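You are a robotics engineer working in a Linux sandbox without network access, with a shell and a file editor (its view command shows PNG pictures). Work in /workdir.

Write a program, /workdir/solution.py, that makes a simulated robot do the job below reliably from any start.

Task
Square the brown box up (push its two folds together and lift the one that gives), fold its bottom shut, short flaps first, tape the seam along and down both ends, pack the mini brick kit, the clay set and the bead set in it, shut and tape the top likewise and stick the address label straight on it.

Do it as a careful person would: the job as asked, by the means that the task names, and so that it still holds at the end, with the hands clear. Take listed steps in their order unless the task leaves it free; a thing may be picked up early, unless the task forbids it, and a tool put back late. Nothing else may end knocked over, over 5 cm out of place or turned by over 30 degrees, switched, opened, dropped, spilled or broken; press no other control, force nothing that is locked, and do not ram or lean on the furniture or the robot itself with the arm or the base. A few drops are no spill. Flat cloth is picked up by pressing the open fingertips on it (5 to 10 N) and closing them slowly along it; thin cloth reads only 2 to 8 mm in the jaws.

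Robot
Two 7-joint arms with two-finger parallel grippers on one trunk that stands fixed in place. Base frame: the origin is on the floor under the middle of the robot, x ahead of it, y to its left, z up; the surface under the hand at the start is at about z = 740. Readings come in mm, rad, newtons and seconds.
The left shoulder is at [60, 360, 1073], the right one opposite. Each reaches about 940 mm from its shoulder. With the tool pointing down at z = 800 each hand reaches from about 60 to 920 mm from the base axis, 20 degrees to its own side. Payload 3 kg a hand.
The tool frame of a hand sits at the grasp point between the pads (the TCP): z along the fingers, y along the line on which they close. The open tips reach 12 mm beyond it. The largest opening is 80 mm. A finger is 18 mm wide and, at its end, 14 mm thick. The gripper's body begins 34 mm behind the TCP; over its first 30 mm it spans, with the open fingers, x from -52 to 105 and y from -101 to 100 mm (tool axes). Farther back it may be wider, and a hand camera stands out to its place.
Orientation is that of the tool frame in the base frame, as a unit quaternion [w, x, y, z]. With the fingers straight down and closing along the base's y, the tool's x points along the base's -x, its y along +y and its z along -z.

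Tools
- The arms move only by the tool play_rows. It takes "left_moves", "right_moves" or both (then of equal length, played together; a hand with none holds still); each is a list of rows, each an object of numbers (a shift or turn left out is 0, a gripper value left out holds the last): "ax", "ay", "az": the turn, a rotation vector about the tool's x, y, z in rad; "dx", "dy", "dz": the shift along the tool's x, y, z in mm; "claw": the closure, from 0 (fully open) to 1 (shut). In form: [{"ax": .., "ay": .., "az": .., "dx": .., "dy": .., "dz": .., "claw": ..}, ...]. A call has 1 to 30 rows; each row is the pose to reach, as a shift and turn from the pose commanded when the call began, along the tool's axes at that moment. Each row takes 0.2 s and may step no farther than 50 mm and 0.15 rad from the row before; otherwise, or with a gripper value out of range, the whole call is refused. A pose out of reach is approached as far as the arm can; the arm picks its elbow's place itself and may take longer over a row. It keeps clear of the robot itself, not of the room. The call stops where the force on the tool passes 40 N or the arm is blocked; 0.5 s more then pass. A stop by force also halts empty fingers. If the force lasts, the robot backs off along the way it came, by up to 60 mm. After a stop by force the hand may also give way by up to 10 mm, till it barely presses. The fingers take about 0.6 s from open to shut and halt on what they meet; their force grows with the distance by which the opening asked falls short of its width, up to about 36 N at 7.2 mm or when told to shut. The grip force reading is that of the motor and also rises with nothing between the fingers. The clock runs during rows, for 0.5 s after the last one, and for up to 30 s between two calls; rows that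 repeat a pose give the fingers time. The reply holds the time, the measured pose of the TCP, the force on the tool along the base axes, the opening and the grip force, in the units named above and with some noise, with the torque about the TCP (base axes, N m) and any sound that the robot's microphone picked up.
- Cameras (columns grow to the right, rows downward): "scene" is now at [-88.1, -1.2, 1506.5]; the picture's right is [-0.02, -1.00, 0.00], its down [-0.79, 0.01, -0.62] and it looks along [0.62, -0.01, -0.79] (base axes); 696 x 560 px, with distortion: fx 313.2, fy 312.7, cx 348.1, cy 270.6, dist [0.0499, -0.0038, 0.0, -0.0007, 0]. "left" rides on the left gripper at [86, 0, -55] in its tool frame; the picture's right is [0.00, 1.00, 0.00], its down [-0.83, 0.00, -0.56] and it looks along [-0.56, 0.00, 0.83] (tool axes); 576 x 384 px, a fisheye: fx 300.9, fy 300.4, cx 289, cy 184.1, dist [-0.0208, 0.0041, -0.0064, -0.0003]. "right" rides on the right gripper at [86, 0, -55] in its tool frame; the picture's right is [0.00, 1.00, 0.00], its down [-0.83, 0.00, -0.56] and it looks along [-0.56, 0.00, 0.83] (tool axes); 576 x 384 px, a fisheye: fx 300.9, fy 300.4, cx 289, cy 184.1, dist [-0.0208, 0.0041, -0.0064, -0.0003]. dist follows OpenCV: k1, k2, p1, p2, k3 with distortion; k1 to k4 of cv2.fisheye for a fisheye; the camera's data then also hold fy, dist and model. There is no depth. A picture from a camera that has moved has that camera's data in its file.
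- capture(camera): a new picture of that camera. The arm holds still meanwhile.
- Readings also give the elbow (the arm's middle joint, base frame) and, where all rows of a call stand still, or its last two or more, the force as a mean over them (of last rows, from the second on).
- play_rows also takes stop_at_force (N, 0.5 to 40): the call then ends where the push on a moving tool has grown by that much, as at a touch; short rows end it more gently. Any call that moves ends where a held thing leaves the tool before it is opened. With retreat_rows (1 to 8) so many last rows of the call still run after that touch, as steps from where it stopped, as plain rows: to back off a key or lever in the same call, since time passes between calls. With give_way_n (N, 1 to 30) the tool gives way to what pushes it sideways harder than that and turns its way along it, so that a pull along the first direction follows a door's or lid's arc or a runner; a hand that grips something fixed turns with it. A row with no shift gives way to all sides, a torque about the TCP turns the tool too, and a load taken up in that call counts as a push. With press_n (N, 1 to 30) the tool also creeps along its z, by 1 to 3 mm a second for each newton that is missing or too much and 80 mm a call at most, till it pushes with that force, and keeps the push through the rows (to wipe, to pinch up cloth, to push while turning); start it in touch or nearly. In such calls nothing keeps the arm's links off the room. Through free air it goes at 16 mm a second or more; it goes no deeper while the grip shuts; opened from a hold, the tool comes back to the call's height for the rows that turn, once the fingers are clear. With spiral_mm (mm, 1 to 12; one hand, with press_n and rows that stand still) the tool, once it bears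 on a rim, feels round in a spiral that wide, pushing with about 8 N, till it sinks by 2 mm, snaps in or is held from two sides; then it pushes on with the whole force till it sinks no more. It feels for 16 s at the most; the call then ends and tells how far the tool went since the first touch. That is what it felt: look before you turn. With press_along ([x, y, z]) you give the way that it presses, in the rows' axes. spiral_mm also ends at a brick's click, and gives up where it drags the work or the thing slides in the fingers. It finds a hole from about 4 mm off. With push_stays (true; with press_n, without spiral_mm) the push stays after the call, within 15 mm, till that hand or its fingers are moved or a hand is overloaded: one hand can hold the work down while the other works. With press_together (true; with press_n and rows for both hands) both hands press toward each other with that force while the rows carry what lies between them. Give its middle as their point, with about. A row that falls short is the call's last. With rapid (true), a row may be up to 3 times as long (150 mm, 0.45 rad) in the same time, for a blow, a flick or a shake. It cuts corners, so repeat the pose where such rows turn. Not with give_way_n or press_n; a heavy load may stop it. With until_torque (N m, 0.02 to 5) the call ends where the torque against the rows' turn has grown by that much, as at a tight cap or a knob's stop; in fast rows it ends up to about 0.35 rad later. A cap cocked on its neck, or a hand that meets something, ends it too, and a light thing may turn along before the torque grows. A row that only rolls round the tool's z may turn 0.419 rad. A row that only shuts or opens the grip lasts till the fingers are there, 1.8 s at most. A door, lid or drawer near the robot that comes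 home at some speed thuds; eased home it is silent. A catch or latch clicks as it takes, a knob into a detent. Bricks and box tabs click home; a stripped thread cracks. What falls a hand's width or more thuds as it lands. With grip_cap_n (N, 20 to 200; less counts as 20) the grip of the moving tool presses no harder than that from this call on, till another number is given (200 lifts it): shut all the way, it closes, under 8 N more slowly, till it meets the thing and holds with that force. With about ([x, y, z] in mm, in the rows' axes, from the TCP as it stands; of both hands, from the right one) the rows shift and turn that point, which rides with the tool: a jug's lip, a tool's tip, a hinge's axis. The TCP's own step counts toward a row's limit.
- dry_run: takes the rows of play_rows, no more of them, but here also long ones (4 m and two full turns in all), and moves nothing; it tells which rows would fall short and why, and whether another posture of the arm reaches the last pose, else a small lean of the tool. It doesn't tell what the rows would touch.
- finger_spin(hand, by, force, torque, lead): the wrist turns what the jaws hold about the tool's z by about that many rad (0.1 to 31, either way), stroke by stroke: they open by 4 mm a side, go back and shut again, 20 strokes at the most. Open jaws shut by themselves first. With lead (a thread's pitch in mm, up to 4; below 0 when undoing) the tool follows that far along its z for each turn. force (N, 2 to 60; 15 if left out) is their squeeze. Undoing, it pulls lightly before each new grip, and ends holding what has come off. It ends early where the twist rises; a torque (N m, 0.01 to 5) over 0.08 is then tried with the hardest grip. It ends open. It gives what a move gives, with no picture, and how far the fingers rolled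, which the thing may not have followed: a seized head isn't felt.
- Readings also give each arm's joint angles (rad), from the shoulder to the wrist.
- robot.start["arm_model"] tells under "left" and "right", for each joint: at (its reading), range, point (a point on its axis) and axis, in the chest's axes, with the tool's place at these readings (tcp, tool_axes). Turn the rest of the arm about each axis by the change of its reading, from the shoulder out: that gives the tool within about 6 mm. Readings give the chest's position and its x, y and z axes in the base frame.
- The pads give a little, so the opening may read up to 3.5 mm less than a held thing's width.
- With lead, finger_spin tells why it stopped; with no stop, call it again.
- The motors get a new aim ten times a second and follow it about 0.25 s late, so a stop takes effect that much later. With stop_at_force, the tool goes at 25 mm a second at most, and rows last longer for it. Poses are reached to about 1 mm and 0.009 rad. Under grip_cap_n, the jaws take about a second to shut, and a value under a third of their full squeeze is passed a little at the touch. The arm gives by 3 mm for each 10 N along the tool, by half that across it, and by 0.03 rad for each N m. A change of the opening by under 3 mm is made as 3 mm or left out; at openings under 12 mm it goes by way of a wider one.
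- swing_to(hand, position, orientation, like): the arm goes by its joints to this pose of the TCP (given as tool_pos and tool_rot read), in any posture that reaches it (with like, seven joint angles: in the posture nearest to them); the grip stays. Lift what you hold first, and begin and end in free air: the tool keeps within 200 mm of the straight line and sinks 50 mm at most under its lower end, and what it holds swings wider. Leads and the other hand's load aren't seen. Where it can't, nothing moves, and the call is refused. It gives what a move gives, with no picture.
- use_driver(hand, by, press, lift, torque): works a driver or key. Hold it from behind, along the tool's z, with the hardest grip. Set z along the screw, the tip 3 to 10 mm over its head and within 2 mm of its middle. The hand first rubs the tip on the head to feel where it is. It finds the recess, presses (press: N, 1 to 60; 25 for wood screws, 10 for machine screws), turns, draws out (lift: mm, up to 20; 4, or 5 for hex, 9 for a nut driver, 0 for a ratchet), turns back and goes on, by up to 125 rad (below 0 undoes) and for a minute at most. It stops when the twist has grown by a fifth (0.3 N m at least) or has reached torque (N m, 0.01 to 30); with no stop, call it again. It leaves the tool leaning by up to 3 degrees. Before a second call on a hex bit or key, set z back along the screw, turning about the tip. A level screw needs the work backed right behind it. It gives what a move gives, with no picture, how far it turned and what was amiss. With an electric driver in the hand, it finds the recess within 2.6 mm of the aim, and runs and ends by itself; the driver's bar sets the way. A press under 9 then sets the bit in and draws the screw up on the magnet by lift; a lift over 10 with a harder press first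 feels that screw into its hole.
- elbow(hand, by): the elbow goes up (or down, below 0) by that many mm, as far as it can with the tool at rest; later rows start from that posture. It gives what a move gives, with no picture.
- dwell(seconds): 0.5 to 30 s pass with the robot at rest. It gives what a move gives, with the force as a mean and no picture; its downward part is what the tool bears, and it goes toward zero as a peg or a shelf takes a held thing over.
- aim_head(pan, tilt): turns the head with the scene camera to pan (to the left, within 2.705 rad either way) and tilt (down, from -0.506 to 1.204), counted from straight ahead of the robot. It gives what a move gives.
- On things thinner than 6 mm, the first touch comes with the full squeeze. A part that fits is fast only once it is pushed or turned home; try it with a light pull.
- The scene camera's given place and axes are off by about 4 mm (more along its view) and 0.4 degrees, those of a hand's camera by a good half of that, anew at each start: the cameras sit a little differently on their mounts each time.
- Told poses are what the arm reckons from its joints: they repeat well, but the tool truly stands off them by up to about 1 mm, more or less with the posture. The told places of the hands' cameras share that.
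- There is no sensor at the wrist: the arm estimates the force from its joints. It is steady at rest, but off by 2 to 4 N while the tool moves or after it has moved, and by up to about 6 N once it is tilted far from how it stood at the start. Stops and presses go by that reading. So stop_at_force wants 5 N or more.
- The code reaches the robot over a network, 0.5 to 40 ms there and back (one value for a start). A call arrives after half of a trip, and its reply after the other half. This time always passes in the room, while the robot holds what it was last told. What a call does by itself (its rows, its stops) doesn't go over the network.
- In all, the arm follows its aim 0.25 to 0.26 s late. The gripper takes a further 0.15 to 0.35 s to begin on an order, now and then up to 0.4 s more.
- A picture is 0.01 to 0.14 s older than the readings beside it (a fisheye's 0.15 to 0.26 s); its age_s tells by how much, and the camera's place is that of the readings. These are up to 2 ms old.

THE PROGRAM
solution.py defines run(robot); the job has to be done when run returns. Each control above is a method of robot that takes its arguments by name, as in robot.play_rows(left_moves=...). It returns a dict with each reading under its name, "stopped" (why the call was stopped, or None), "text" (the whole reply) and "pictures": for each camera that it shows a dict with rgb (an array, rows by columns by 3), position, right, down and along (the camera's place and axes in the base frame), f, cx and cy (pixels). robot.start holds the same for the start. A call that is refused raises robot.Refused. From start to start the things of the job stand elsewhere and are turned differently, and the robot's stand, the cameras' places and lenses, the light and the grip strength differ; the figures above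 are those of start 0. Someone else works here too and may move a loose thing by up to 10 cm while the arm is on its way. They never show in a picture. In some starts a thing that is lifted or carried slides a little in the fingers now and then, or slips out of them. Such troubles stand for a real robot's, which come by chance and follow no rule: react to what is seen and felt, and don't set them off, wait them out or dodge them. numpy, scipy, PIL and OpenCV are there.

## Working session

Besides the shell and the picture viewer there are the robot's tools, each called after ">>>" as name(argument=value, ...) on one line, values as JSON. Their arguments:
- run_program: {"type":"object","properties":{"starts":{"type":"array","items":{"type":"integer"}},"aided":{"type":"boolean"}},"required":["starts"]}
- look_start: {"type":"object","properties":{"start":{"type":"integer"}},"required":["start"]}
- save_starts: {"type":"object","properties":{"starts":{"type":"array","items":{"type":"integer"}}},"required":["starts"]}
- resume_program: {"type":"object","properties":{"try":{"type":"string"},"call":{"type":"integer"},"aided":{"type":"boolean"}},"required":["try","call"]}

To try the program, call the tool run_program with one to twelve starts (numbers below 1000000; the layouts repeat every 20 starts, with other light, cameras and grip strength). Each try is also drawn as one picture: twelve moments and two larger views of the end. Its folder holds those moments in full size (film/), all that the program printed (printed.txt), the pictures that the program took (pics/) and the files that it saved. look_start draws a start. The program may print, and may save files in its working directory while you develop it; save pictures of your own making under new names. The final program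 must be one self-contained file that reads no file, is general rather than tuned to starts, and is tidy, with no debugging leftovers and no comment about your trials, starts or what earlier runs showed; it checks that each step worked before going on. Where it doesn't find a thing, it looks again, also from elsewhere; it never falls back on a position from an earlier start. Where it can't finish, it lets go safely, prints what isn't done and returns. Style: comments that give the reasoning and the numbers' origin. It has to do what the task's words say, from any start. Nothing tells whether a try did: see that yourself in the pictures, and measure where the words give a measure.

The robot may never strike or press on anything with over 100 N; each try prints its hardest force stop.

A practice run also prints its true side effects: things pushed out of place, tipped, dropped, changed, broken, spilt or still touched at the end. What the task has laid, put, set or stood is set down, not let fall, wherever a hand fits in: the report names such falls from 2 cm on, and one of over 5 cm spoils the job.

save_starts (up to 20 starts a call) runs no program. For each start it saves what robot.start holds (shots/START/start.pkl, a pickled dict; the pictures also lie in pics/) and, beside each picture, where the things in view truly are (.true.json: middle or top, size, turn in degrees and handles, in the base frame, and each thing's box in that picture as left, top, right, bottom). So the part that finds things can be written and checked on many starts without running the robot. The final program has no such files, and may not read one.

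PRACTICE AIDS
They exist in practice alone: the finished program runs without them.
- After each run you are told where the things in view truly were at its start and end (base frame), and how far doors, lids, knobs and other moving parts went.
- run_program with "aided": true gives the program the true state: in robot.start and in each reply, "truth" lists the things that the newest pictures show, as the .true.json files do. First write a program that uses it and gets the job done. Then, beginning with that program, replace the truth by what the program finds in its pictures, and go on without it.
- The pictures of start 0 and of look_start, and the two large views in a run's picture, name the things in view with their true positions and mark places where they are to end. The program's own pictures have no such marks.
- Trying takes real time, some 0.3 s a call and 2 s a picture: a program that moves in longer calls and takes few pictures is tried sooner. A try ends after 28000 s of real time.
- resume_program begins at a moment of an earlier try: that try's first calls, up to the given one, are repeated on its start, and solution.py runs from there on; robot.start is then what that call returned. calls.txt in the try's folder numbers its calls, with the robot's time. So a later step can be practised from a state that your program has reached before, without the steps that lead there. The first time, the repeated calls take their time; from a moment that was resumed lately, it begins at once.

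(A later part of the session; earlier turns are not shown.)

```bash
cd /workdir; cat src/3_* src/4_*
```

```text
# ---------------------------------------------------------------------------------- seeing
# Hue, saturation and brightness ranges after dividing the picture by the table's grey.  The
# saturation bounds lie half-way between a thing's own and the table's, which puts outlines right.
COLOURS = {
    "brown": ((20, 44), (0.26, 0.60), (0.2, 9)),
    "green": ((85, 160), (0.17, 9), (0.2, 9)),
    "blue": ((185, 225), (0.15, 9), (0.25, 9)),
    "purple": ((250, 325), (0.15, 9), (0.25, 9)),
    "red": ((-16, 14), (0.45, 9), (0.3, 9)),
    "black": ((-20, 340), (0, 0.4), (0, 0.8)),
    "white": ((-20, 340), (0, 0.22), (1.24, 9)),
}
GLOSSY = ("green", "blue", "purple", "red")


class View:
    """A picture redrawn as a pinhole camera's, so that straight edges are straight."""

    FOCAL, WIDTH, HEIGHT = 300.0, 840, 560

    def __init__(self, pic, balls, cast=None, shift=0.0):
        self.eye = np.array(pic["position"], float) + shift
        self.axes = np.array([pic["right"], pic["down"], pic["along"]], float)
        self.error = 2.0 if pic["model"] == "fisheye" else 7.0  # mm on the table, from the cameras' mounts
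        x, y = np.meshgrid((np.arange(self.WIDTH) - self.WIDTH / 2) / self.FOCAL,
                           (np.arange(self.HEIGHT) - self.HEIGHT / 2) / self.FOCAL)
        column, row = self.distort(pic, x, y)
        rgb = cv2.remap(cv2.GaussianBlur(pic["rgb"].astype(np.float32), (0, 0), 0.6), column, row,
                        cv2.INTER_LINEAR)
        rows, columns = pic["rgb"].shape[:2]
        self.valid = (column > 1) & (column < columns - 2) & (row > 1) & (row < rows - 2)
        rays = (np.dstack([x, y, np.ones_like(x)]) @ self.axes).astype(np.float32)
        rays /= np.linalg.norm(rays, axis=2, keepdims=True)
        for centre, radius in balls:  # what the robot hides tells nothing
            distance = norm(centre - self.eye)
            if distance > radius:
                toward = unit(centre - self.eye).astype(np.float32)
                self.valid &= rays @ toward < math.sqrt(1 - (radius / distance) ** 2)
        ground = self.eye + rays * ((TABLE - self.eye[2]) / np.minimum(rays[..., 2:], -1e-3))
        self.near = (np.abs(ground[..., 0] - 900) < 740) & (np.abs(ground[..., 1] + 240) < 720)
        middle = self.valid & (np.abs(ground[..., 0] - 530) < 230) & (np.abs(ground[..., 1] + 150) < 400)
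        self.grey = self.table_grey(rgb[middle][::7] + 1, cast)
        self.hsv = cv2.cvtColor((rgb / self.grey).astype(np.float32), cv2.COLOR_RGB2HSV)
        self.hsv[..., 0] -= 360 * (self.hsv[..., 0] > 340)

    @staticmethod
    def distort(pic, x, y):
        k, r = pic["dist"], np.hypot(x, y) + 1e-9
        if pic["model"] == "fisheye":
            t = np.arctan(r)
            scale = t * np.polyval([k[3], k[2], k[1], k[0], 1], t * t) / r
            x, y = x * scale, y * scale
        else:
            scale = np.polyval([k[4], k[1], k[0], 1], r * r)
            x, y = (x * scale + 2 * k[2] * x * y + k[3] * (r * r + 2 * x * x),
                    y * scale + 2 * k[3] * x * y + k[2] * (r * r + 2 * y * y))
        return (pic["f"] * x + pic["cx"]).astype(np.float32), (pic["fy"] * y + pic["cy"]).astype(np.float32)

    @staticmethod
    def table_grey(samples, cast):
        """The table's colour: the median of the nearly grey samples.  A known cast is kept."""
        tint = np.log(samples / (1.0 if cast is None else cast))
        grey = samples[np.ptp(tint, axis=1) < (0.33 if cast is None else 0.15)]
        if len(grey) < 300:
            return vec(125, 120, 110) if cast is None else cast
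        level = np.median(grey, 0)
        return level if cast is None else cast * level.sum() / cast.sum()

    def depth(self, points):
        return np.maximum((points - self.eye) @ self.axes[2], 15)

    def pixels(self, points):
        across = (points - self.eye) @ self.axes[:2].T
        return across / self.depth(points)[..., None] * self.FOCAL + (self.WIDTH / 2, self.HEIGHT / 2)

    def at_height(self, pixels, z):
        rays = np.c_[(pixels - (self.WIDTH / 2, self.HEIGHT / 2)) / self.FOCAL, np.ones(len(pixels))] @ self.axes
        return self.eye + rays * (z - self.eye[2]) / np.minimum(rays[:, 2:], -1e-3)

    def mask(self, colour):
        low, high = np.array(COLOURS[colour], float).T
        hsv = self.hsv.copy()
        if colour in GLOSSY:  # glare adds white, which thins the colour as much as it brightens it
            hsv[..., 1] *= np.maximum(hsv[..., 2], 1)
        return cv2.inRange(hsv, low, high) // 255 * self.valid.astype(np.uint8)

    def silhouette(self, parts):
        image = np.zeros(self.valid.shape, np.uint8)
        for part in parts:
            hull = cv2.convexHull(np.round(self.pixels(part) * 16).astype(np.int32))
            cv2.fillConvexPoly(image, hull, 1, shift=4)
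        return image

    def blobs(self, mask, bridge):
        """The outlines of the patches of a mask that lie over the work table, the largest first."""
        mask = cv2.morphologyEx(mask * self.near, cv2.MORPH_OPEN, np.ones((2, 2), np.uint8), anchor=(0, 0))
        mask = cv2.morphologyEx(mask, cv2.MORPH_CLOSE, np.ones((bridge, bridge), np.uint8))
        found = cv2.findContours(mask, cv2.RETR_EXTERNAL, cv2.CHAIN_APPROX_SIMPLE)[0]
        return sorted((c for c in found if cv2.contourArea(c) > 25), key=cv2.contourArea, reverse=True)


def sample(image, pixels):
    pixels = pixels.astype(np.float32)
    return cv2.remap(image.astype(np.float32), pixels[..., 0], pixels[..., 1], cv2.INTER_LINEAR)


def cover(views, masks, parts):
    """The share of what the views see of the parts that lies on the masks."""
    shown = [view.silhouette(parts) * view.valid for view in views]
    return sum((area * mask).sum() for area, mask in zip(shown, masks)) / (sum(area.sum() for area in shown) + 1)


def outline(view, parts):
    """Points on the outline of a set of convex parts.

    Gives their weights on the corners, their outward normals, and the share of its edge that each stands for.
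    """
    weights, normals, shares, first = [], [], [], 0
    count = sum(len(part) for part in parts)
    for part in parts:
        pixels, depth = view.pixels(part), view.depth(part)
        hull = cv2.convexHull(pixels.astype(np.float32), returnPoints=False)[:, 0]
        for a, b in zip(hull, np.roll(hull, -1)):
            edge = pixels[b] - pixels[a]
            n = min(60, round(norm(edge) / 4))
            if n and min(depth[a], depth[b]) > 15:
                share = (np.arange(n) + 0.5) / n
                w = np.zeros((n, count))
                w[:, first + a], w[:, first + b] = 1 - share, share
                weights.append(w)
                normals += [unit((edge[1], -edge[0]))] * n
                shares += [min(norm(part[b] - part[a]) / 60, 1) / max(n, 6)] * n
        first += len(part)
    if not weights:
        return np.zeros((0, count)), np.zeros((0, 2)), np.zeros(0)
    weights, normals = np.vstack(weights), np.array(normals)
    beyond = (view.pixels(weights @ np.vstack(parts)) + 2.5 * normals)[None]
    free = (sample(view.silhouette(parts), beyond)[0] < 0.1) & (sample(view.valid, beyond)[0] > 0.9)
    return weights[free], normals[free], np.array(shares)[free]


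def fit(views, masks, shape, guess, spread, reaches=(24, 16, 10, 6, 4, 4)):
    """Moves the parameters of shape(x) (convex parts) till its outline lies on the masks' edges.

    Across each point of the outline the mask is summed over a short line, which tells how far off the
    edge is.  `spread` is how far each parameter may plausibly be from the guess.  Gives the
    parameters, the share of the visible outline that lies on an edge, and their uncertainty.
    """
    guess, spread = np.array(guess, float), np.array(spread, float)
    x = guess.copy()
    for reach in reaches:
        parts = shape(x)
        corners = np.vstack(parts)
        nudged = [np.vstack(shape(x + 0.1 * step)) for step in np.eye(len(x))]
        gram, pull = np.diag(spread ** -2), (guess - x) / spread ** 2
        seen = agreed = 0
        for view, mask in zip(views, masks):
            weights, normals, shares = outline(view, parts)
            if not len(weights):
                continue
            points = weights @ corners
            pixels, zoom = view.pixels(points), view.FOCAL / view.depth(points)
            step = np.maximum(zoom, 1)  # the lines go by pixels, or by mm where these are longer
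            line = pixels[:, None] + (normals * step[:, None])[:, None] * np.arange(-reach, reach + 1)[:, None]
            profile, clear = sample(mask, line), sample(view.valid, line).min(1) > 0.9
            offset = profile.sum(1) - reach - 0.5
            edge = clear & (profile[:, 0] > 0.5) & (profile[:, -1] < 0.5)
            slope = np.column_stack([((view.pixels(weights @ c) - pixels) * normals).sum(1) for c in nudged]) * 10
            # The points of an edge err together, so a whole edge counts as three measurements.
            trust = 3 * shares * edge / (1 + (view.error * zoom) ** 2) / (1 + (offset / (0.4 * reach)) ** 2)
            gram += slope.T @ (slope * trust[:, None])
            pull += slope.T @ (offset * step * trust)
            seen += shares @ clear
            agreed += shares @ (edge & (np.abs(offset) < 3))
        x += np.linalg.solve(gram, pull)
    return x, agreed / (seen + 0.5), np.sqrt(np.diag(np.linalg.inv(gram)))
# ---------------------------------------------------------------------------------- the things
SETS = {"brick kit": ("green", 170, 56, 40), "clay set": ("blue", 150, 52, 40), "bead set": ("purple", 130, 40, 34)}
LABEL_LENGTH, LABEL_WIDTH, FEEDER_HEIGHT = 114, 76, 75

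# The tape gun lies on its side, x from the handle to the roller.
GUN_RED = [brick((-153, -25), (-26, -9), (14, 46)), drum(34, 7.5, 36, (54, 55))]
GUN_BODY = [brick((-153, -20), (-28, -6), (0, 47)), drum(34, 7.5, 55, (0, 58)), brick((60, 154), (-63, -15), (0, 56))]
GUN_GRIP, GUN_ROLLER, ROLLER_RADIUS = vec(-45, -17, 29), vec(141.5, -50.5, 29), 12

# The box: half its outer length, width and height, the board, and the flaps' length.
HALF_LONG, HALF_WIDE, HALF_HIGH, BOARD, FLAP = 123.5, 88.5, 52.75, 3.5, 86
SHORT_HINGE, LONG_HINGE = 47, 51  # heights of the flaps' creases over the box's middle
FLAT_LONG, FLAT_WIDE = 205, 137   # half the outline of the box as it comes
FLAT_ANGLE = 2.2                  # and the angle between its walls then
FLAT = brick((-FLAT_LONG, FLAT_LONG), (-FLAT_WIDE, FLAT_WIDE), (0, 2 * BOARD))
FLAT[:4, 2] += 170 * sind(FLAT_ANGLE)  # its right fold stands off the table


class Thing:
    """Something that lies on the table: `shape` is what shows in its colour, `body` what is in the way."""

    def __init__(self, name, colour, shape, body=None):
        self.name, self.colour, self.shape, self.body = name, colour, shape, body or shape
        self.place = None

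    def mask(self, view):
        return view.mask(self.colour)

    def masks(self, views, place):
        """Its colour in each view.  Print leaves holes in that, so a one-piece thing's patch is filled out."""
        masks = []
        for view in views:
            mask = self.mask(view)
            if len(self.shape) == 1:
                expected = view.silhouette(placed(self.shape, place))
                size = 2 * round(math.sqrt(expected.sum()) / 8) + 3
                count, patches = cv2.connectedComponents(mask * cv2.dilate(expected, np.ones((size, size))))
                inside = np.bincount(patches[expected > 0], minlength=count)
                whole = np.bincount(patches.ravel(), minlength=count)
                own = ((inside > 0.4 * whole) & (whole > 0.01 * expected.sum()) & (np.arange(count) > 0))[patches]
                mask = np.zeros_like(mask)
                if own.any():
                    cv2.fillConvexPoly(mask, cv2.convexHull(cv2.findNonZero(own.astype(np.uint8))), 1)
            masks.append(mask)
        return masks

    def guesses(self, views):
        """Places where a patch of its colour has about its size."""
        part = self.shape[0]
        size, middle = np.ptp(part, axis=0), part.mean(0)
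        for view in views:
            for blob in view.blobs(self.mask(view), 5)[:5]:
                ground = view.at_height(blob[:, 0].astype(float), TABLE + middle[2])
                centre, sides, angle = cv2.minAreaRect(ground[:, :2].astype(np.float32))
                along = angle + 90 * (sides[1] > sides[0])
                if 0.55 * size[0] < max(sides) < size[0] + size[2] + 45 and min(sides) < size[1] + size[2] + 45:
                    for yaw in (along, along + 180)[:len(self.shape)]:
                        yield (*(centre - (turn(Z, yaw) @ middle)[:2]), yaw)

    def find(self, views):
        """Looks where it was last seen, and else everywhere.  Tells whether it was found."""
        best, tried = (0.45, None), []
        for guess in itertools.chain([] if self.place is None else [self.place], self.guesses(views)):
            if any(norm(np.subtract(guess, other)) < 12 for other in tried):
                continue
            tried.append(guess)
            place = guess
            for reaches in ((24, 14, 10, 6), (6, 4, 4)):
                masks = self.masks(views, place)
                place, match, doubt = fit(views, masks, lambda x: placed(self.shape, x), place, (25, 25, 20), reaches)
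            if match > best[0] and doubt.max() < 9 and all(cover(views, masks, [part]) > 0.5
                                                           for part in placed(self.shape, place)):
                best = (match, place)
            if best[0] > 0.8:
                break
        if best[1] is not None:
            self.place = best[1]
        return best[1] is not None


class FlatBox(Thing):
    """The box as it comes; x points to its left fold."""

    def __init__(self):
        super().__init__("brown box", "brown", [FLAT])

    def mask(self, view):
        """Without the slits between its flaps, and without the tape roll, which is nearly as brown but narrow."""
        mask = cv2.morphologyEx(view.mask("brown"), cv2.MORPH_CLOSE, np.ones((5, 5), np.uint8))
        return cv2.morphologyEx(mask, cv2.MORPH_OPEN, cv2.getStructuringElement(cv2.MORPH_ELLIPSE, (13, 13)))


def set_of(name):
    colour, length, width, height = SETS[name]
    return Thing(name, colour, [brick((-length / 2, length / 2), (-width / 2, width / 2), (0, height))])


class Label(Thing):
    """The address label on its feeder; x points from the feeder's back to the label's free end."""

    def __init__(self):
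        sheet = brick((-LABEL_LENGTH / 2, LABEL_LENGTH / 2), (-LABEL_WIDTH / 2, LABEL_WIDTH / 2),
                      (FEEDER_HEIGHT - 0.2, FEEDER_HEIGHT))
        super().__init__("address label", "white", [sheet],
                         [brick((-86, 34), (-60, 60), (0, FEEDER_HEIGHT)), brick((34, 57), (-38, 38), (0, FEEDER_HEIGHT))])

    def guesses(self, views):
        """Only white that lies on black is the label; its free end faces the robot."""
        for x, y, yaw in super().guesses(views):
            place = (x, y, 180 + wrap(yaw, 180))
            frame = [brick((-80, 25), (-55, 55), (FEEDER_HEIGHT,))]
            for view in views:
                rim = view.silhouette(placed(frame, place)) * view.valid * (1 - view.silhouette(placed(self.shape, place)))
                if (rim * view.mask("black")).sum() > 0.45 * rim.sum() > 0:
                    yield place
                    break

    def gone(self, views):
        """Whether the feeder is bare."""
        return cover(views, [self.mask(view) for view in views], placed(self.shape, self.place)) < 0.4


class Leaflet(Thing):
    """An A3 board that leans back by 27 degrees; its place is the middle of its foot."""

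    def __init__(self):
        board = np.array([(up * sind(27) + t, y, up * cosd(27)) for up in (0, 297) for y in (-210, 210) for t in (0, 2)])
        steps = [brick((z * math.tan(math.radians(27)), 195), (-210, 210), (0, z + 15)) for z in range(0, 260, 15)]
        super().__init__("leaflet", "white", [board], steps)

    def guesses(self, views):
        for view in views:
            for blob in view.blobs(view.mask("white"), 7)[:4]:
                ground = view.at_height(blob[:, 0].astype(float), TABLE)
                foot = ground[ground[:, 0] < ground[:, 0].min() + 110]
                if 620 < foot[:, 0].min() and 250 < np.ptp(foot[:, 1]) < 520:
                    yield foot[:, 0].min() + 20, (foot[:, 1].min() + foot[:, 1].max()) / 2, 0.0


def table_edge(view):
    """The table's near edge, where the picture turns from dark to light: a point on it and its inward normal."""
    light = (view.hsv[..., 2] > 0.68) * 2.0 - 1
    along = np.arange(-450, 451, 10.0)[:, None]
    best = (-np.inf, None, None)
    for yaw, x in itertools.product(range(-25, 26), range(150, 450, 4)):
        inward, point = heading(yaw), vec(x, -150, TABLE)
        line = point + along * np.cross(Z, inward)
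        sides = view.pixels(np.stack([line + inward * d for d in (5, 20, 45, -5, -12, -20)])).astype(int)
        rows, columns = sides[..., 1].clip(0, view.HEIGHT - 1), sides[..., 0].clip(0, view.WIDTH - 1)
        level = light[rows, columns] * view.valid[rows, columns].all(0)
        contrast = level[:3].sum() - level[3:].sum()
        if contrast > best[0]:
            best = (contrast, point, inward)
    return best[1:]


class Box:
    """The squared box.  `u` is its long axis (to the left), `v` the level one across it (away from the robot).

    `tilt` is its turn about u: 0 upright, 90 lying with the top flaps away from the robot, 180 on its
    top flaps.  `flaps` holds how far each flap is folded in: bottom then top, of each the short ones
    (+u, -u) and the long ones (+v, -v when upright).
    """

    def __init__(self, place, tilt, flaps=(0,) * 8, skew=0.0):
        self.place, self.tilt, self.flaps, self.skew = np.array(place, float), tilt, np.array(flaps, float), skew
        self.u = heading(place[2])
        self.v = np.cross(self.u, Z)
        height = {0: HALF_HIGH, 90: HALF_WIDE, 180: LONG_HINGE + FLAP - 1}[tilt]
        self.centre = vec(place[0], place[1], TABLE + height)
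        self.top = self.centre + Z * HALF_HIGH
        self.axes = turn(self.u, tilt) @ np.column_stack([self.v, self.u, Z])
        self.upper = slice(0, 4) if tilt == 180 else slice(4, 8)  # the flaps that point up

    @property
    def splayed(self):
        return bool(self.flaps[self.upper][2:].mean() < -45)

    def with_flaps(self, short, long):
        """The same box with its upper flaps at these angles."""
        flaps = self.flaps.copy()
        flaps[self.upper] = short, short, long, long
        return Box(self.place, self.tilt, flaps, self.skew)

    def moved(self, place, tilt=None):
        return Box(place, self.tilt if tilt is None else tilt, self.flaps, self.skew)

    def parts(self):
        """The walls as one block, and the flaps."""
        parts = [brick((-HALF_WIDE, HALF_WIDE), (-HALF_LONG, HALF_LONG), (-50.5, 50.5))]
        sides = ((Y, HALF_LONG, SHORT_HINGE, 82), (-Y, HALF_LONG, SHORT_HINGE, 82),
                 (X, HALF_WIDE, LONG_HINGE, 120), (-X, HALF_WIDE, LONG_HINGE, 120))
        for angle, (up, (out, reach, hinge, half)) in zip(self.flaps, itertools.product((-Z, Z), sides)):
            along = up * cosd(angle) - out * sind(angle)
            side = np.cross(out, up)
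            board = brick((0, FLAP), (-half, half), (-BOARD / 2, BOARD / 2))
            parts.append(out * (reach - BOARD / 2) + up * hinge + board @ [along, side, np.cross(along, side)])
        shear = np.eye(3) + np.outer(Y, X) * math.tan(math.radians(self.skew))
        return [self.centre + part @ (self.axes @ shear).T for part in parts]

    def holds(self, thing, views):
        """Whether a good part of a set's top shows through the upright box's mouth, and next to none outside it."""
        mouth = self.top + brick((-HALF_WIDE, HALF_WIDE), (-HALF_LONG, HALF_LONG), (0,)) @ self.axes.T
        inside = outside = 0
        for view in views:
            area = view.mask(thing.colour) * (view.depth(self.centre) / view.FOCAL) ** 2
            near = view.silhouette([self.top + (mouth - self.top) * 1.5])
            inside += (area * view.silhouette([mouth])).sum()
            outside += (area * near * (1 - view.silhouette([mouth]))).sum()
        return inside > 0.2 * np.ptp(thing.shape[0], axis=0)[:2].prod() and outside < 0.1 * inside

    def refit(self, views, spread=8.0, loose=4.0):
        """The box as the views show it, and how well it matches.  `loose` is the doubt in the flaps' angles."""
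        def box(x):
            return Box(x[:3], self.tilt, x[4:], x[3])

        masks = [cv2.morphologyEx(view.mask("brown"), cv2.MORPH_CLOSE, np.ones((3, 3), np.uint8)) for view in views]
        x, match, doubt = fit(views, masks, lambda x: box(x).parts(), np.r_[self.place, self.skew, self.flaps],
                              np.r_[spread, spread, spread / 2, 2.0, np.broadcast_to(loose, 8)])
        return box(x), match * (doubt[:3].max() < 3)


class Obstacles:
    """Upright blocks that stand on the table, and the table itself."""

    def __init__(self, things):
        rows = [(*thing.place, *part.min(0), *part.max(0), part.shape[0] > 8) for thing in things for part in thing.body]
        rows = np.array(rows, float).reshape(-1, 10)
        self.origin, self.cos, self.sin = rows[:, :2], np.cos(np.radians(rows[:, 2])), np.sin(np.radians(rows[:, 2]))
        self.middle, self.half = (rows[:, 3:6] + rows[:, 6:9]) / 2, (rows[:, 6:9] - rows[:, 3:6]) / 2
        self.rounding = rows[:, 9] * self.half[:, 0]  # a drum is a block rounded by its radius

    def room(self, points):
        """The least distance from the points to any block; below 0 inside one."""
        dx, dy = (points[:, None, k] - self.origin[:, k] for k in (0, 1))
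        x = np.abs(dx * self.cos + dy * self.sin - self.middle[:, 0]) - self.half[:, 0] + self.rounding
        y = np.abs(dy * self.cos - dx * self.sin - self.middle[:, 1]) - self.half[:, 1] + self.rounding
        side = np.hypot(np.maximum(x, 0), np.maximum(y, 0)) + np.minimum(np.maximum(x, y), 0) - self.rounding
        over = points[:, None, 2] - TABLE - self.middle[:, 2] - self.half[:, 2]
        return float(np.min(np.hypot(np.maximum(side, 0), np.maximum(over, 0)) + np.minimum(np.maximum(side, over), 0),
                            initial=500))


def swept(poses, points):
    """Where the points of a hand come along a path."""
    return np.vstack([p + points @ R.T for p, R in subdivide({"hand": poses}, 25, 0.2)["hand"]])


def edge_points(parts, spacing=30):
    """Points along the edges of blocks with eight corners."""
    pairs = [(a, a | bit) for a in range(8) for bit in (1, 2, 4) if not a & bit]
    return np.vstack([np.linspace(part[a], part[b], 2 + int(norm(part[b] - part[a]) / spacing))
                      for part in parts for a, b in pairs])
```

```bash
cd /workdir; cat src/5_* src/6_*
```

```text
# ---------------------------------------------------------------------------------- the paths
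# Each function gives poses, most of them for both hands as {hand: [pose, ...]}.  The planner checks
# the very poses that are played later.
TOE, HEEL = vec(-9, 0, 12), vec(9, 0, 12)  # the fingertips' edges away from the camera and on its side
SIDES = {"left": 1, "right": -1}           # the left hand takes the box's +u end and its near side
HOME = {"left": (vec(490, 120, 1120), lean(X, -20)), "right": (vec(500, -440, 1120), lean(X, -20))}


class Laden(dict):
    """Paths on which both hands hold one load, so that neither arm may get stuck."""


def both(poses):
    """From a list of {hand: pose} to {hand: list of poses}."""
    return {hand: [pose[hand] for pose in poses] for hand in poses[0]}


def alone(hand, path):
    """Paths for one hand at work and the other 300 mm or more to its side."""
    other = HANDS[1 - HANDS.index(hand)]
    outward = SIDES[other] * Y
    crowding = max((p - HOME[other][0]) @ outward for p, _ in path) + 300
    return {hand: path, other: [shifted(HOME[other], outward * max(crowding, 0))] * len(path)}


def vantage(place, hand):
    """A hand beside a place, from where its camera looks down on it."""
    x = min(place[0] + 55, 540)
    return vec(x, place[1] + SIDES[hand] * 240, 1130), lean(X, (place[0] + 55 - x) / 6 - 20)


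def folds(place, angle=FLAT_ANGLE, squeeze=0.0, height=0.0):
    """Fingers at the two folds of the flat box at `place`, as it opens to a parallelogram of `angle`.

    A push on a board's outer corner holds the box shut, one on the crease opens it.  So the left
    fingers lean forward and put their edge on the crease, 3.5 mm over the table, and the right ones
    lean back, off the lower corner.  The right fold rises straight up and the left one is pushed under
    it, so that the hands and the box keep to the patch of table that the flat box covered.  Meanwhile
    it is held just off the table, on which it would wedge.  From 80 degrees on, the left wall leans on that
    gripper's body instead of its fingers, so that the box is past upright (about 103 degrees) at `angle` 90.
    """
    u = heading(place[2])
    height += np.interp(angle, (7, 14, 45, 80), (0, 4, 4, 0))
    left = vec(place[0], place[1], TABLE + height) + u * (FLAT_LONG - min(170 * (1 - cosd(angle)), 130) - squeeze / 2)
    tip = float(np.interp(angle, (35, 70), (8, 28)))  # keeps the gripper's body off the rising wall
    back, below = (float(np.interp(angle, (10, 45, 90), values)) for values in ((10, 0, 0), (7, 7, 12)))
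    span = 240 + 170 * cosd(angle) + 2 * BOARD * sind(angle) + 10 * sind(back) - squeeze
    return {"left": put(left + Z * (0.7 + 18 * sind(tip)), lean(-u, tip), TOE),
            "right": put(left - u * span + Z * (BOARD + 170 * sind(angle) - below), lean(u, -back), TOE)}


def on_flat(place, height):
    """Both hands' fingertips over the flat box's walls, to slide it by."""
    u = heading(place[2])
    return {hand: put(vec(place[0], place[1], TABLE + 10 + height) + s * u * 110, lean(-s * u), 12 * Z)
            for hand, s in SIDES.items()}


def opened(place):
    """Where `folds` leaves the box."""
    centre = vec(place[0], place[1], 0) + heading(place[2]) * (FLAT_LONG - 130 - HALF_LONG)
    return Box((centre[0], centre[1], place[2]), 90)


def overfold(box, sunk=0.0):
    """The right hand's body rides on the top wall and shears the lying box over to 135 degrees.

    It begins `sunk` mm lower than the top of the square box, as the walls already lean.
    """
    foot = vec(box.place[0], box.place[1], TABLE) - box.u * (HALF_LONG - BOARD)
    heights = np.interp(range(0, 41, 5), (0, 25, 40), (139 - sunk, 135, 126))
    return [(foot + box.u * (2.5 * tip - 13) + Z * up, lean(box.u, -tip)) for tip, up in zip(range(0, 41, 5), heights)]


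def stepping_back(pose, box):
    """The left hand's way out from under the leaning box."""
    return [shifted(pose, box.u * 30 + Z * 15), shifted(pose, box.u * 110 + Z * 270)]


def squaring(place):
    """The hands' whole way from over the flat box till its creases are set."""
    paths = both([folds(place, squeeze=-16, height=height) for height in (110, 0)]
                 + [folds(place, angle) for angle in range(15, 91, 15)])
    shear, away = overfold(opened(place)), stepping_back(paths["left"][-1], opened(place))
    return {"left": paths["left"] + away + away[-1:] * len(shear), "right": paths["right"] + shear[:1] * 2 + shear}


class Carry:
    """The box between the fingertips of both hands, on its way from one place and tilt to another.

    The hands lean in by 43 degrees, the least that keeps their bodies off the end walls, and roll with
    the box about its long axis.  `spot` is the point of the end wall that they hold (across, along the
    tube): as high as it can be at both ends of the way, which keeps the hands above the other things.
    """

    SPOTS = {(90, 180): (-35, -15), (180, 90): (-35, -15), (90, 0): (-45, 26)}
    CLAW = 0.62
    LIFT = TABLE + 255  # turning, the flaps' corners sweep a circle of 163 mm, which has to pass over the feeder

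    def __init__(self, box, goal, roll):
        self.box, self.goal, self.roll = box, goal, roll
        self.spot = self.SPOTS[box.tilt, goal.tilt]

    def hands(self, share, gap, rise=0.0, height=None):
        """Both hands when that share of the way is done, `gap` off the walls."""
        centre = self.box.centre + (self.goal.centre - self.box.centre) * share
        centre[2] = (centre[2] if height is None else height) + rise
        u = heading(self.box.place[2] + (self.goal.place[2] - self.box.place[2]) * share)
        tilt = (self.goal.tilt - self.box.tilt) * share
        point = centre + turn(u, self.box.tilt + tilt) @ (np.cross(u, Z) * self.spot[0] + Z * self.spot[1])
        return {hand: put(point + s * u * (HALF_LONG + gap), turn(u, self.roll + tilt) @ lean(-s * u, 43), TOE)
                for hand, s in SIDES.items()}

    def arrive(self):
        return [self.hands(0, 45, 110), self.hands(0, 16, 25), self.hands(0, 8)]

    def travel(self, gap):
        return [self.hands(share, gap, height=self.LIFT) for share in np.linspace(0, 1, 7)] + [self.hands(1, gap, 12)]

    def leave(self, share):
        return [self.hands(share, 12), self.hands(share, 18, 25), self.hands(share, 45, 110)]

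    def whole(self):
        return Laden(both(self.arrive() + self.travel(0) + self.leave(1)))


def first_hold(place):
    """The hands' way to the ends of the box that was squared at `place`."""
    box = opened(place)
    return Laden(both(Carry(box, box.moved(box.place, 180), -20).arrive()))


def pinch_flap(box, hand, end, height=0.0):
    """A hand astride the upper edge of its own long flap of the upright box, the camera toward one end."""
    return (box.centre - SIDES[hand] * box.v * (HALF_WIDE - BOARD / 2) + Z * (LONG_HINGE + FLAP - 10 + height),
            lean(end * box.u))


def on_flap(angle, radius, thickness=BOARD / 2):
    """(inward, up) from a flap's crease to a point on its outer face, when it is folded in by `angle`."""
    return radius * sind(angle) - thickness * cosd(angle), radius * cosd(angle) + thickness * sind(angle)


def short_flaps(box, track):
    """Open hands, upright, whose inner fingers follow a track (inward, up) from the short flaps' creases."""
    crease = box.centre + Z * SHORT_HINGE
    return [{hand: put(crease + s * box.u * (HALF_LONG - BOARD / 2 - inward) + Z * up, lean(box.v), vec(0, -s * 54, 12))
             for hand, s in SIDES.items()} for inward, up in track]


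def far_flap(box, track):
    """The right hand, whose fingertips follow a track (inward, up) from the far long flap's crease.

    It leans away more and more, which leaves the left hand room to come down on the seam.
    """
    crease = box.centre + Z * LONG_HINGE + box.v * (HALF_WIDE - BOARD / 2) - box.u * 55
    return [put(crease - box.v * inward + Z * up, lean(-box.v, np.interp(inward, (-30, 30), (30, 42))), TOE)
            for inward, up in track]


# Fingertips go round with a flap instead of sliding on it: rubber on card grips too well to slide under load.
SHORT_TRACK = [(-20, 125), (-9, 55), (8, 54), (22, 46), (33, 30), (37, 12), (37, 0), (35, -12)]
DEEP_TRACK = [(33, -24), (30, -30), (26, -33), (22, -35)]  # on to 170 degrees: a crease gives back 42 % of its fold
LONG_TRACK = [(-45, 115), (-9, 58), (10, 56), (28, 45), (42, 25), (46, 9)]
# A splayed flap is taken from below: the fingertips come in so low that they miss its edge, then rise under it.
SCOOP_TRACK = [(-110, 110), (-102, -24), (-73, -24)] + [on_flap(angle, radius) for angle, radius in (
    (-92, 73), (-74, 73), (-56, 73), (-38, 72), (-20, 68), (-2, 62))] + LONG_TRACK[2:]


def splay(box):
    """Both hands bend the long flaps outward from inside, and then rise off them.

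    They begin leaning, which keeps the wrists apart, and end upright, which keeps the cameras off the flaps.
    """
    track = [(-60, 170, 16), (14, 115, 16), (10, 48, 16)]
    track += [(*on_flap(-angle, 46, -2), max(0, 16 - angle / 3)) for angle in (10, 30, 50, 70, 90, 110, 130, 145)]
    crease = box.centre + Z * LONG_HINGE
    return [{hand: put(crease - s * box.v * (HALF_WIDE - BOARD / 2 - inward) + Z * up, lean(s * box.v, tip), HEEL)
             for hand, s in SIDES.items()} for inward, up, tip in track + [(-34, -24, 0), (-40, -5, 0), (-40, 60, 0)]]


def over_short_flaps(box, height):
    """The open left hand with a finger on the end of each short flap, leaning away from the far side."""
    return put(box.centre + Z * (SHORT_HINGE + height) - box.v * 42, lean(box.v, 20), TOE)


def near_flap(box, angle, press=0.0):
    """The open left hand with one finger on the near long flap and one past its edge, as the flap stands at `angle`.

    When the flap is down, the second finger lies on the far flap, so one hand holds both.  The hand
    leans to the near side by 38 degrees, under the right arm that will reach across for the taping.
    """
    crease = box.centre + Z * (LONG_HINGE - press) - box.v * (HALF_WIDE - BOARD / 2) - box.u * 52
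    across, normal = box.v * sind(angle) + Z * cosd(angle), Z * sind(angle) - box.v * cosd(angle)
    y = box.u * cosd(20) + across * sind(20)
    z = lean(box.v * cosd(20) - box.u * sind(20), 38)[:, 2]
    z = unit(z - y * (y @ z))
    x = np.cross(y, z)
    radius = np.interp(angle, (-108, -30, 0, 45, 90), (96, 86, 80, 84, 93))  # the first finger stays 12 mm inside the edge
    return put(crease + across * radius + normal * (BOARD / 2 + 9 * abs(x @ normal)), np.column_stack([x, y, z]), 12 * Z)


def near_way(box):
    """The left hand's way to the near flap, standing or splayed, and round with it till it is nearly down."""
    if not box.splayed:
        poses = [near_flap(box, angle) for angle in (-8, 12, 34, 52, 52, 64, 75, 85)]
        return [shifted(poses[0], Z * 50 - box.v * 25)] + poses
    poses = [near_flap(box, angle) for angle in (-108, *range(-90, 76, 15), 85)]
    return [shifted(poses[0], Z * 135 - box.v * 35), shifted(poses[0], -box.v * 30)] + poses


def long_flaps(box):
    """The right hand folds the far flap and holds it while the left one brings the near flap down.

    The empty box would slide away from one hand, so standing flaps are begun together.  Splayed ones
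    take turns, and the left hand holds the short flaps down till the far one lies on them.
    """
    right, left = far_flap(box, LONG_TRACK), near_way(box)
    if box.splayed:
        right = far_flap(box, SCOOP_TRACK[:1] + SCOOP_TRACK)
        left = [over_short_flaps(box, height) for height in [55] + [0] * len(SCOOP_TRACK) + [110]] + left
    return {"left": left, "right": right + right[-1:] * (len(left) - len(right))}


def beside_seam(box, height):
    """The left hand on the near flap, clear of the 60 mm wide gun that runs along the seam."""
    return put(box.top - box.v * 58 + box.u * 10 + Z * height, lean(box.v, 45), HEEL)


# The gun's weight can turn it in the fingers till its handle lies under the camera, 18.5 degrees from
# square.  So it is taken with the hand already leaning that way.
GUN_GRASP = (GUN_GRIP, lean(X, 17.5))
LEG = 49  # the tape goes this far down each end: nearly half-way, where the other side's tape ends


def gun_pose(box, along, up, pitch):
    """The hand that holds the gun with its roller's axis `along` the seam (from the middle) and `up` from the top.

    The gun runs from the +u end to the -u end.  `pitch` is the angle between its handle and that way.
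    """
    x, y = box.u * cosd(pitch) - Z * sind(pitch), box.u * sind(pitch) + Z * cosd(pitch)
    R = np.column_stack([x, y, np.cross(x, y)])
    return box.top - box.u * along + Z * up + R @ (GUN_GRASP[0] - GUN_ROLLER), R @ GUN_GRASP[1]


def grasp_at(place, grasp):
    """A pose given in a thing's axes, when that thing lies at `place`."""
    R = turn(Z, place[2])
    return vec(place[0], place[1], TABLE) + R @ grasp[0], R @ grasp[1]


def set_grasp(thing, place, end, others):
    """How a set at `place` is held across its middle, with the camera toward one end; and the room that leaves.

    The big ones are held by only their top 11 mm, as that lets them reach farthest into the box.  The
    hand is rolled a little where that keeps its body off a neighbour.
    """
    width = SETS[thing.name][2]
    grasps = [(Z * up, turn(X, roll) @ lean(end * X))
              for up in ((26, 35) if thing.name == "bead set" else (41,)) for roll in (0, 6, -6)]
    rooms = [min(others.room(swept([grasp_at(place, grasp)], hand_points(width + 14))), 5) for grasp in grasps]
    return grasps[np.argmax(rooms)], max(rooms)


def into_box(box, name, grasp, end, height):
    """The hand that holds a set `height` over the place where it lets go.

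    The gripper's body is wider than the box, so the two big sets are lowered till it meets the rim.
    They go side by side, with the hand rolled by 7 degrees so that the body's inner end dips into the
    box.  The small one goes across on top, between the ends of the short flaps, with the body inside.
    """
    if name == "bead set":
        return vec(*box.place[:2], TABLE + 2 * BOARD + 40 + height) + grasp[0], lean(end * box.v)
    side = -1 if name == "brick kit" else 1
    return box.top + box.v * side * 28 + Z * (height - 42), turn(box.u, -7 * side) @ lean(end * box.u)


def taping(box, gun, lead=()):
    """Both hands till the tape is cut, roughly.

    The left one follows `lead` and holds the flaps; the right one fetches the gun from its place and runs
    it up the first end, along the seam and down the other end, while the left one makes way.
    """
    take = grasp_at(gun, GUN_GRASP)
    run = [gun_pose(box, *stop) for stop in (
        (-185, 110, 90), (-165, -LEG, 92), (-135, -LEG, 92), (-135, 0, 90), (-96, 12, 68), (-96, 12, 68), (123, 12, 40),
        (135, -10, 25), (135, -LEG, 25), (145, -LEG, 55), (180, 80, 55))]
    right = [raised(take, 1100)] * (len(lead) + 1) + [take, raised(take, run[0][0][2])] + run
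< truncated lines 289-311 >
...nd toward its far end.
    """
    out = heading(place[2])
    tip = vec(place[0], place[1], TABLE + FEEDER_HEIGHT) + out * (LABEL_LENGTH / 2 - PINCH)
    return [edge_on(tip + out * back + Z * up, -out, 42, side) for back, up in (
        (40, 60), (40, 0), (0, 0), (-5, 17), (-10, 31), (-17, 48), (-25, 72), (-28, 120), (-28, 215))]


def label_middle(box):
    """The leaflet shows the label along the seam, in the middle of one flap."""
    return box.top - box.v * 43


def laying(box, hand, side):
    """The label hangs from the fingers till its far end touches, and is laid back from there.

    After the eighth pose the fingers open and slip off its end.  At 55 degrees the gripper's body just
    passes the box's end.
    """
    back = SIDES[hand] * box.u
    return [edge_on(label_middle(box) + back * along + Z * up, -back, 55, side) for along, up in (
        (-20, 140), (-20, 100), (-18, 90), (-6, 82), (6, 70), (16, 56), (24, 42), (30, 27),
        (38, 23), (48, 22), (65, 24), (75, 60))]


def on_label(box, end, along, height):
    """Upright fingers, side by side across the label."""
    return put(label_middle(box) + box.u * along + Z * height, lean(end * box.u), 12 * Z)
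# ---------------------------------------------------------------------------------- the robot
class Stopped(Trouble):
    """The robot ended a move early."""


class Rig:
    """The robot, commanded in poses of the base frame."""

    TRAVEL = 1130  # hands cross the table and change posture this high, 110 mm over the standing box

    def __init__(self, robot):
        self.robot, self.reply = robot, robot.start
        self.arms = {hand: Arm(robot.start, hand) for hand in HANDS}
        self.aim = {hand: self.pose(hand) for hand in HANDS}
        self.first = {hand: self.joints(hand)[0] for hand in HANDS}
        self.casts = {}   # each camera's picture of the table's grey
        self.shifts = {}  # corrections to the cameras' told places
        self.sounds = ""

    def call(self, control, **arguments):
        self.reply = getattr(self.robot, control)(**arguments)
        self.sounds += "".join(line for line in self.reply["text"].splitlines() if line.startswith("heard"))
        return self.reply

    def pose(self, hand):
        w, x, y, z = self.reply[hand + "_tool_rot"]
        return np.array(self.reply[hand + "_tool_pos"]), Rotation.from_quat([x, y, z, w]).as_matrix()

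    def joints(self, hand):
        return np.array([self.reply[hand + "_joint angles"]])

    def force(self, hand):
        return np.array(self.reply[hand + "_ft_force"])

    def torque(self, hand):
        return np.array(self.reply[hand + "_wrist_torque"])

    def opening(self, hand):
        return self.reply[hand + "_grip_width"]

    def rows(self, hand, poses, claw=None):
        """Poses as the robot takes them: shifts and turns from the hand's aim."""
        origin, axes = self.aim[hand]
        return [dict(zip(("dx", "dy", "dz", "ax", "ay", "az", "claw"),
                         map(float, [*axes.T @ (p - origin), *rotvec(axes.T @ R), *[claw] * (claw is not None)])))
                for p, R in poses]

    def move(self, paths, pace=45, claw=None, **options):
        """Plays {hand: [pose, ...]} at no more than `pace` mm a row (0.2 s).  `claw` may differ by hand."""
        claws = claw if isinstance(claw, dict) else dict.fromkeys(HANDS, claw)
        steps = subdivide({hand: [self.aim[hand], *path] for hand, path in paths.items()}, pace, 0.14)
        for first in range(1, max(map(len, steps.values())), 30):
            batch = {hand: poses[first:first + 30] for hand, poses in steps.items()}
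            reply = self.call("play_rows", **{hand + "_moves": self.rows(hand, poses, claws[hand])
                                              for hand, poses in batch.items()}, **options)
            self.aim.update({hand: poses[-1] for hand, poses in batch.items()})
            if reply["stopped"] or "out of reach" in reply["text"]:
                self.aim.update({hand: self.pose(hand) for hand in (HANDS if reply["stopped"] else batch)})
                raise Stopped(reply["stopped"] or "a pose was out of reach")

    def go(self, poses, pace=45, claw=None):
        self.move({hand: [pose] for hand, pose in poses.items()}, pace, claw)

    def grip(self, hand, claw, force=200):
        self.move({hand: [self.aim[hand]] * 2}, claw=claw, grip_cap_n=force)

    def feel(self, poses, push, goal, depths):
        """Goes to poses(depth), depth by depth, till push() has grown by `goal`.  Gives that depth, or None."""
        before = push()
        for depth in depths:
            self.go(poses(depth))
            if push() - before >= goal:
                return depth
        return None

    # ------------------------------------------------------------------------------ postures
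    def overhead(self, hand, pose, height=TRAVEL):
        """A pose raised to the travelling height, and drawn in where the arm could not reach it there."""
        position, R = raised(pose, height)
        reach = position - R[:, 2] * 250 - self.arms[hand].points[1]  # from the shoulder to the wrist, 740 mm at the most
        spare = math.sqrt(max(720 ** 2 - reach[2] ** 2, 0)) / norm(reach[:2])
        return position + vec(*reach[:2], 0) * min(spare - 1, 0), R

    def scores(self, paths, entering, staying):
        """The ease of playing paths side by side, for each left posture with each right one; and those postures.

        A hand that is `entering` comes to its path from above, as it stands (None) or after a swing.  One
        that is `staying` goes on from where it is.  Any other is free to choose its posture later.
        """
        steps = subdivide({hand: [self.aim[hand] if hand in staying else self.overhead(hand, path[0]), *path]
                           for hand, path in paths.items()}, 40, 0.14)
        lead = subdivide({hand: [self.aim[hand], steps[hand][0]] for hand in entering}, 40, 0.14)
        count, waiting = max(map(len, steps.values())), max(map(len, lead.values()), default=0)
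        eases, postures, hopeful, balls = {}, {}, {}, {}
        for hand, arm in self.arms.items():
            now = self.joints(hand)
            ease, starts, trail = vec(0.5), [None], np.tile(now, (count, 1, 1))
            if hand in staying:
                ease, trail = arm.follow(now, steps[hand])
                ease = vec(0.5) if entering else ease  # it has no choice, so it is only in the other's way
            elif hand in entering:
                lead_ease, way = arm.follow(now, lead[hand])
                starts = np.vstack([way[-1], arm.postures(steps[hand][0])])
                ease, trail = arm.follow(starts, steps[hand])
                ease[0] = min(ease[0], lead_ease[0])
                # A swing takes time and is less foreseeable, so it has to be clearly better.
                ease[1:] -= np.clip(ease[1:], 0, 0.5) * (0.4 + 0.03 * np.abs(starts[1:] - now).sum(1))
                starts = [None, *starts[1:]]
            elif hand in paths:
                starts = np.vstack([now, arm.postures(steps[hand][0])])
                ease, trail = arm.follow(starts, steps[hand])
            if isinstance(paths, Laden):
                ease = np.minimum(ease, np.maximum(arm.elbow_room(trail[::2]), 0.01))
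            trail = np.concatenate([np.tile(now, (waiting, len(ease), 1)), trail])
            if hand in entering:
                trail[:waiting, 0] = way[:, 0]
            hopeful[hand] = ease > min(ease.max(), 0) - 0.05
            centres, radii = arm.balls(trail[::2, hopeful[hand]].reshape(-1, 7))
            eases[hand], postures[hand] = ease, starts
            balls[hand] = centres.reshape(-1, hopeful[hand].sum(), len(radii), 3), radii
        score = np.minimum.outer(eases["left"], eases["right"])
        if entering or staying or len(paths) == 2:
            room = np.full(score.shape, -9.0)  # the robot stops by itself where these balls come within 30 mm
            room[np.ix_(hopeful["left"], hopeful["right"])] = (gaps(balls["left"], balls["right"]) - 30) / 100
            score = np.minimum(score, room)
        return score + 1e-3 * np.add.outer(eases["left"], eases["right"]), postures

    def choices(self, paths, entering=(), staying=()):
        """Ways to play paths, the best first: (ease, {hand: posture to swing to beforehand, or None}).

        `paths` may be a list of such, which the left hand plays from one posture while the right one changes its own.
        """
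        first, *others = paths if isinstance(paths, list) else [paths]
        score, postures = self.scores(first, entering, staying)
        for other in others:
            score = np.minimum(score, self.scores(other, entering, staying)[0].max(1, keepdims=True))
        order = np.dstack(np.unravel_index(np.argsort(-score, axis=None), score.shape))[0]
        return [(score[i, j], {"left": postures["left"][i], "right": postures["right"][j]}) for i, j in order]

    def swing(self, hand, pose, posture):
        x, y, z, w = map(float, Rotation.from_matrix(pose[1]).as_quat())
        reply = self.call("swing_to", hand=hand, position=pose[0].tolist(), orientation=[w, x, y, z],
                          like=posture.tolist())
        self.aim[hand] = self.pose(hand) if reply["stopped"] else pose
        if reply["stopped"]:
            raise Stopped(reply["stopped"])

    def jams(self, paths):
        """The hands whose arms the robot itself foresees getting stuck on these paths, which the model here can miss."""
        for shift, swing in ((45, 0.15), (70, 0.22), (100, 0.3), (180, 0.6), (400, 1.2)):
            steps = subdivide({hand: [self.aim[hand], *path] for hand, path in paths.items()}, shift, swing)
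            if max(map(len, steps.values())) <= 31:
                break
        text = self.robot.dry_run(**{hand + "_moves": self.rows(hand, poses[1:31]) for hand, poses in steps.items()})["text"]
        if len(paths) == 2 and "meet the other arm" in text:
            return HANDS
        return [hand for hand in paths if re.search(hand + r" hand would fall short[^\n]*at its end", text)]

    def enter(self, paths, claw=None, hands=HANDS, staying=()):
        """Brings the hands over the starts of their paths, in postures from which these can be played."""
        ahead = paths[0] if isinstance(paths, list) else paths
        above = {hand: self.overhead(hand, ahead[hand][0]) for hand in hands if hand in ahead}
        self.rise(above)
        refused, jamming = [], []

        def untried(postures):
            """No swing that was refused, and not the same postures as when the arms would have jammed."""
            def alike(hand, q):
                return np.abs((self.joints(hand) if postures[hand] is None else postures[hand]) - q).max() < 0.3

            return not (any(postures[hand] is not None and alike(hand, q) for hand, q in refused)
                        or any(all(alike(hand, q) for hand, q in stuck.items()) for stuck in jamming))

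        for attempt in range(9):
            ease, postures = next((option for option in self.choices(paths, above, staying) if untried(option[1])), (-1, {}))
            try:
                if attempt == 0 and ease < 0 or attempt == 4:
                    self.untangle(above)
                    refused = []
                elif ease > -0.15:
                    swings = [hand for hand in above if postures[hand] is not None]
                    if len(swings) < len(above):
                        self.go({hand: pose for hand, pose in above.items() if hand not in swings}, claw=claw)
                    for hand in swings:
                        refused.append((hand, postures[hand]))
                        self.swing(hand, above[hand], postures[hand])
                        refused.pop()
                    if swings and claw is not None:
                        self.go(above, claw=claw)
                    stuck = {hand: self.joints(hand) for hand in self.jams({hand: ahead[hand] for hand in (*above, *staying)})
                             if hand in above}
                    if not stuck or len(jamming) > 2:
                        return
                    jamming.append(stuck)
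            except (Stopped, self.robot.Refused):
                continue
        if not jamming:
            raise Trouble("the arms find no posture for the next step")

    def rise(self, hands):
        """Lifts the hands to the travelling height; less where the arms would jam, but clear of the standing box."""
        if all(self.aim[hand][0][2] > self.TRAVEL - 1 for hand in hands):
            return
        for height in (self.TRAVEL, 1080, 1040, 1000):
            paths = {hand: [raised(self.aim[hand], 950), self.overhead(hand, self.aim[hand], height)] for hand in hands}
            if self.choices(paths, staying=hands)[0][0] > 0:
                break
        try:
            self.move(paths)
        except Stopped:
            if min(self.aim[hand][0][2] for hand in hands) < 980:
                raise

    def untangle(self, hands):
        """Takes the hands out to their own sides, with the elbows up as the robot started.

        The robot refuses a swing for which it finds no way; from another place it mostly finds one.
        """
        self.rise(hands)
        for hand in hands:
            side = vec(470, SIDES[hand] * 330 - 100, self.TRAVEL)
            for via in (side, side + (90, 0, 60), side + (0, SIDES[hand] * 150, 120), None):
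                try:
                    self.swing(hand, (side, lean(X)), self.first[hand])
                    break
                except (Stopped, self.robot.Refused):
                    if via is not None:
                        with contextlib.suppress(Stopped):
                            self.go({hand: (via, self.aim[hand][1])})

    # ------------------------------------------------------------------------------ cameras
    def look(self, *cameras):
        """New views.  The robot's own parts are masked out of them."""
        views = []
        for camera in cameras:
            picture = self.robot.capture(camera=camera)["pictures"][camera]
            balls = [(vec(60, y, 780), 110) for y in (360, -360)]  # the arms' feet
            for hand, arm in self.arms.items():
                if hand != camera:
                    centres, radii = arm.balls(self.joints(hand))
                    balls += zip(centres[0], radii + 14)
                (tcp, R), half = self.pose(hand), self.opening(hand) / 2
                balls += [(tcp + R @ (0, side * (half + y), z), radius) for side in (1, -1)
                          for y, z, radius in ((7, 4, 17), (13, -12, 19), (17, -27, 21))]
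                balls += [(tcp + R @ (0, y, -63), 40) for y in range(-90, 91, 20)]
            views.append(View(picture, balls, self.casts.get(camera), self.shifts.get(camera, 0.0)))
            self.casts.setdefault(camera, views[-1].grey)
        return views
```

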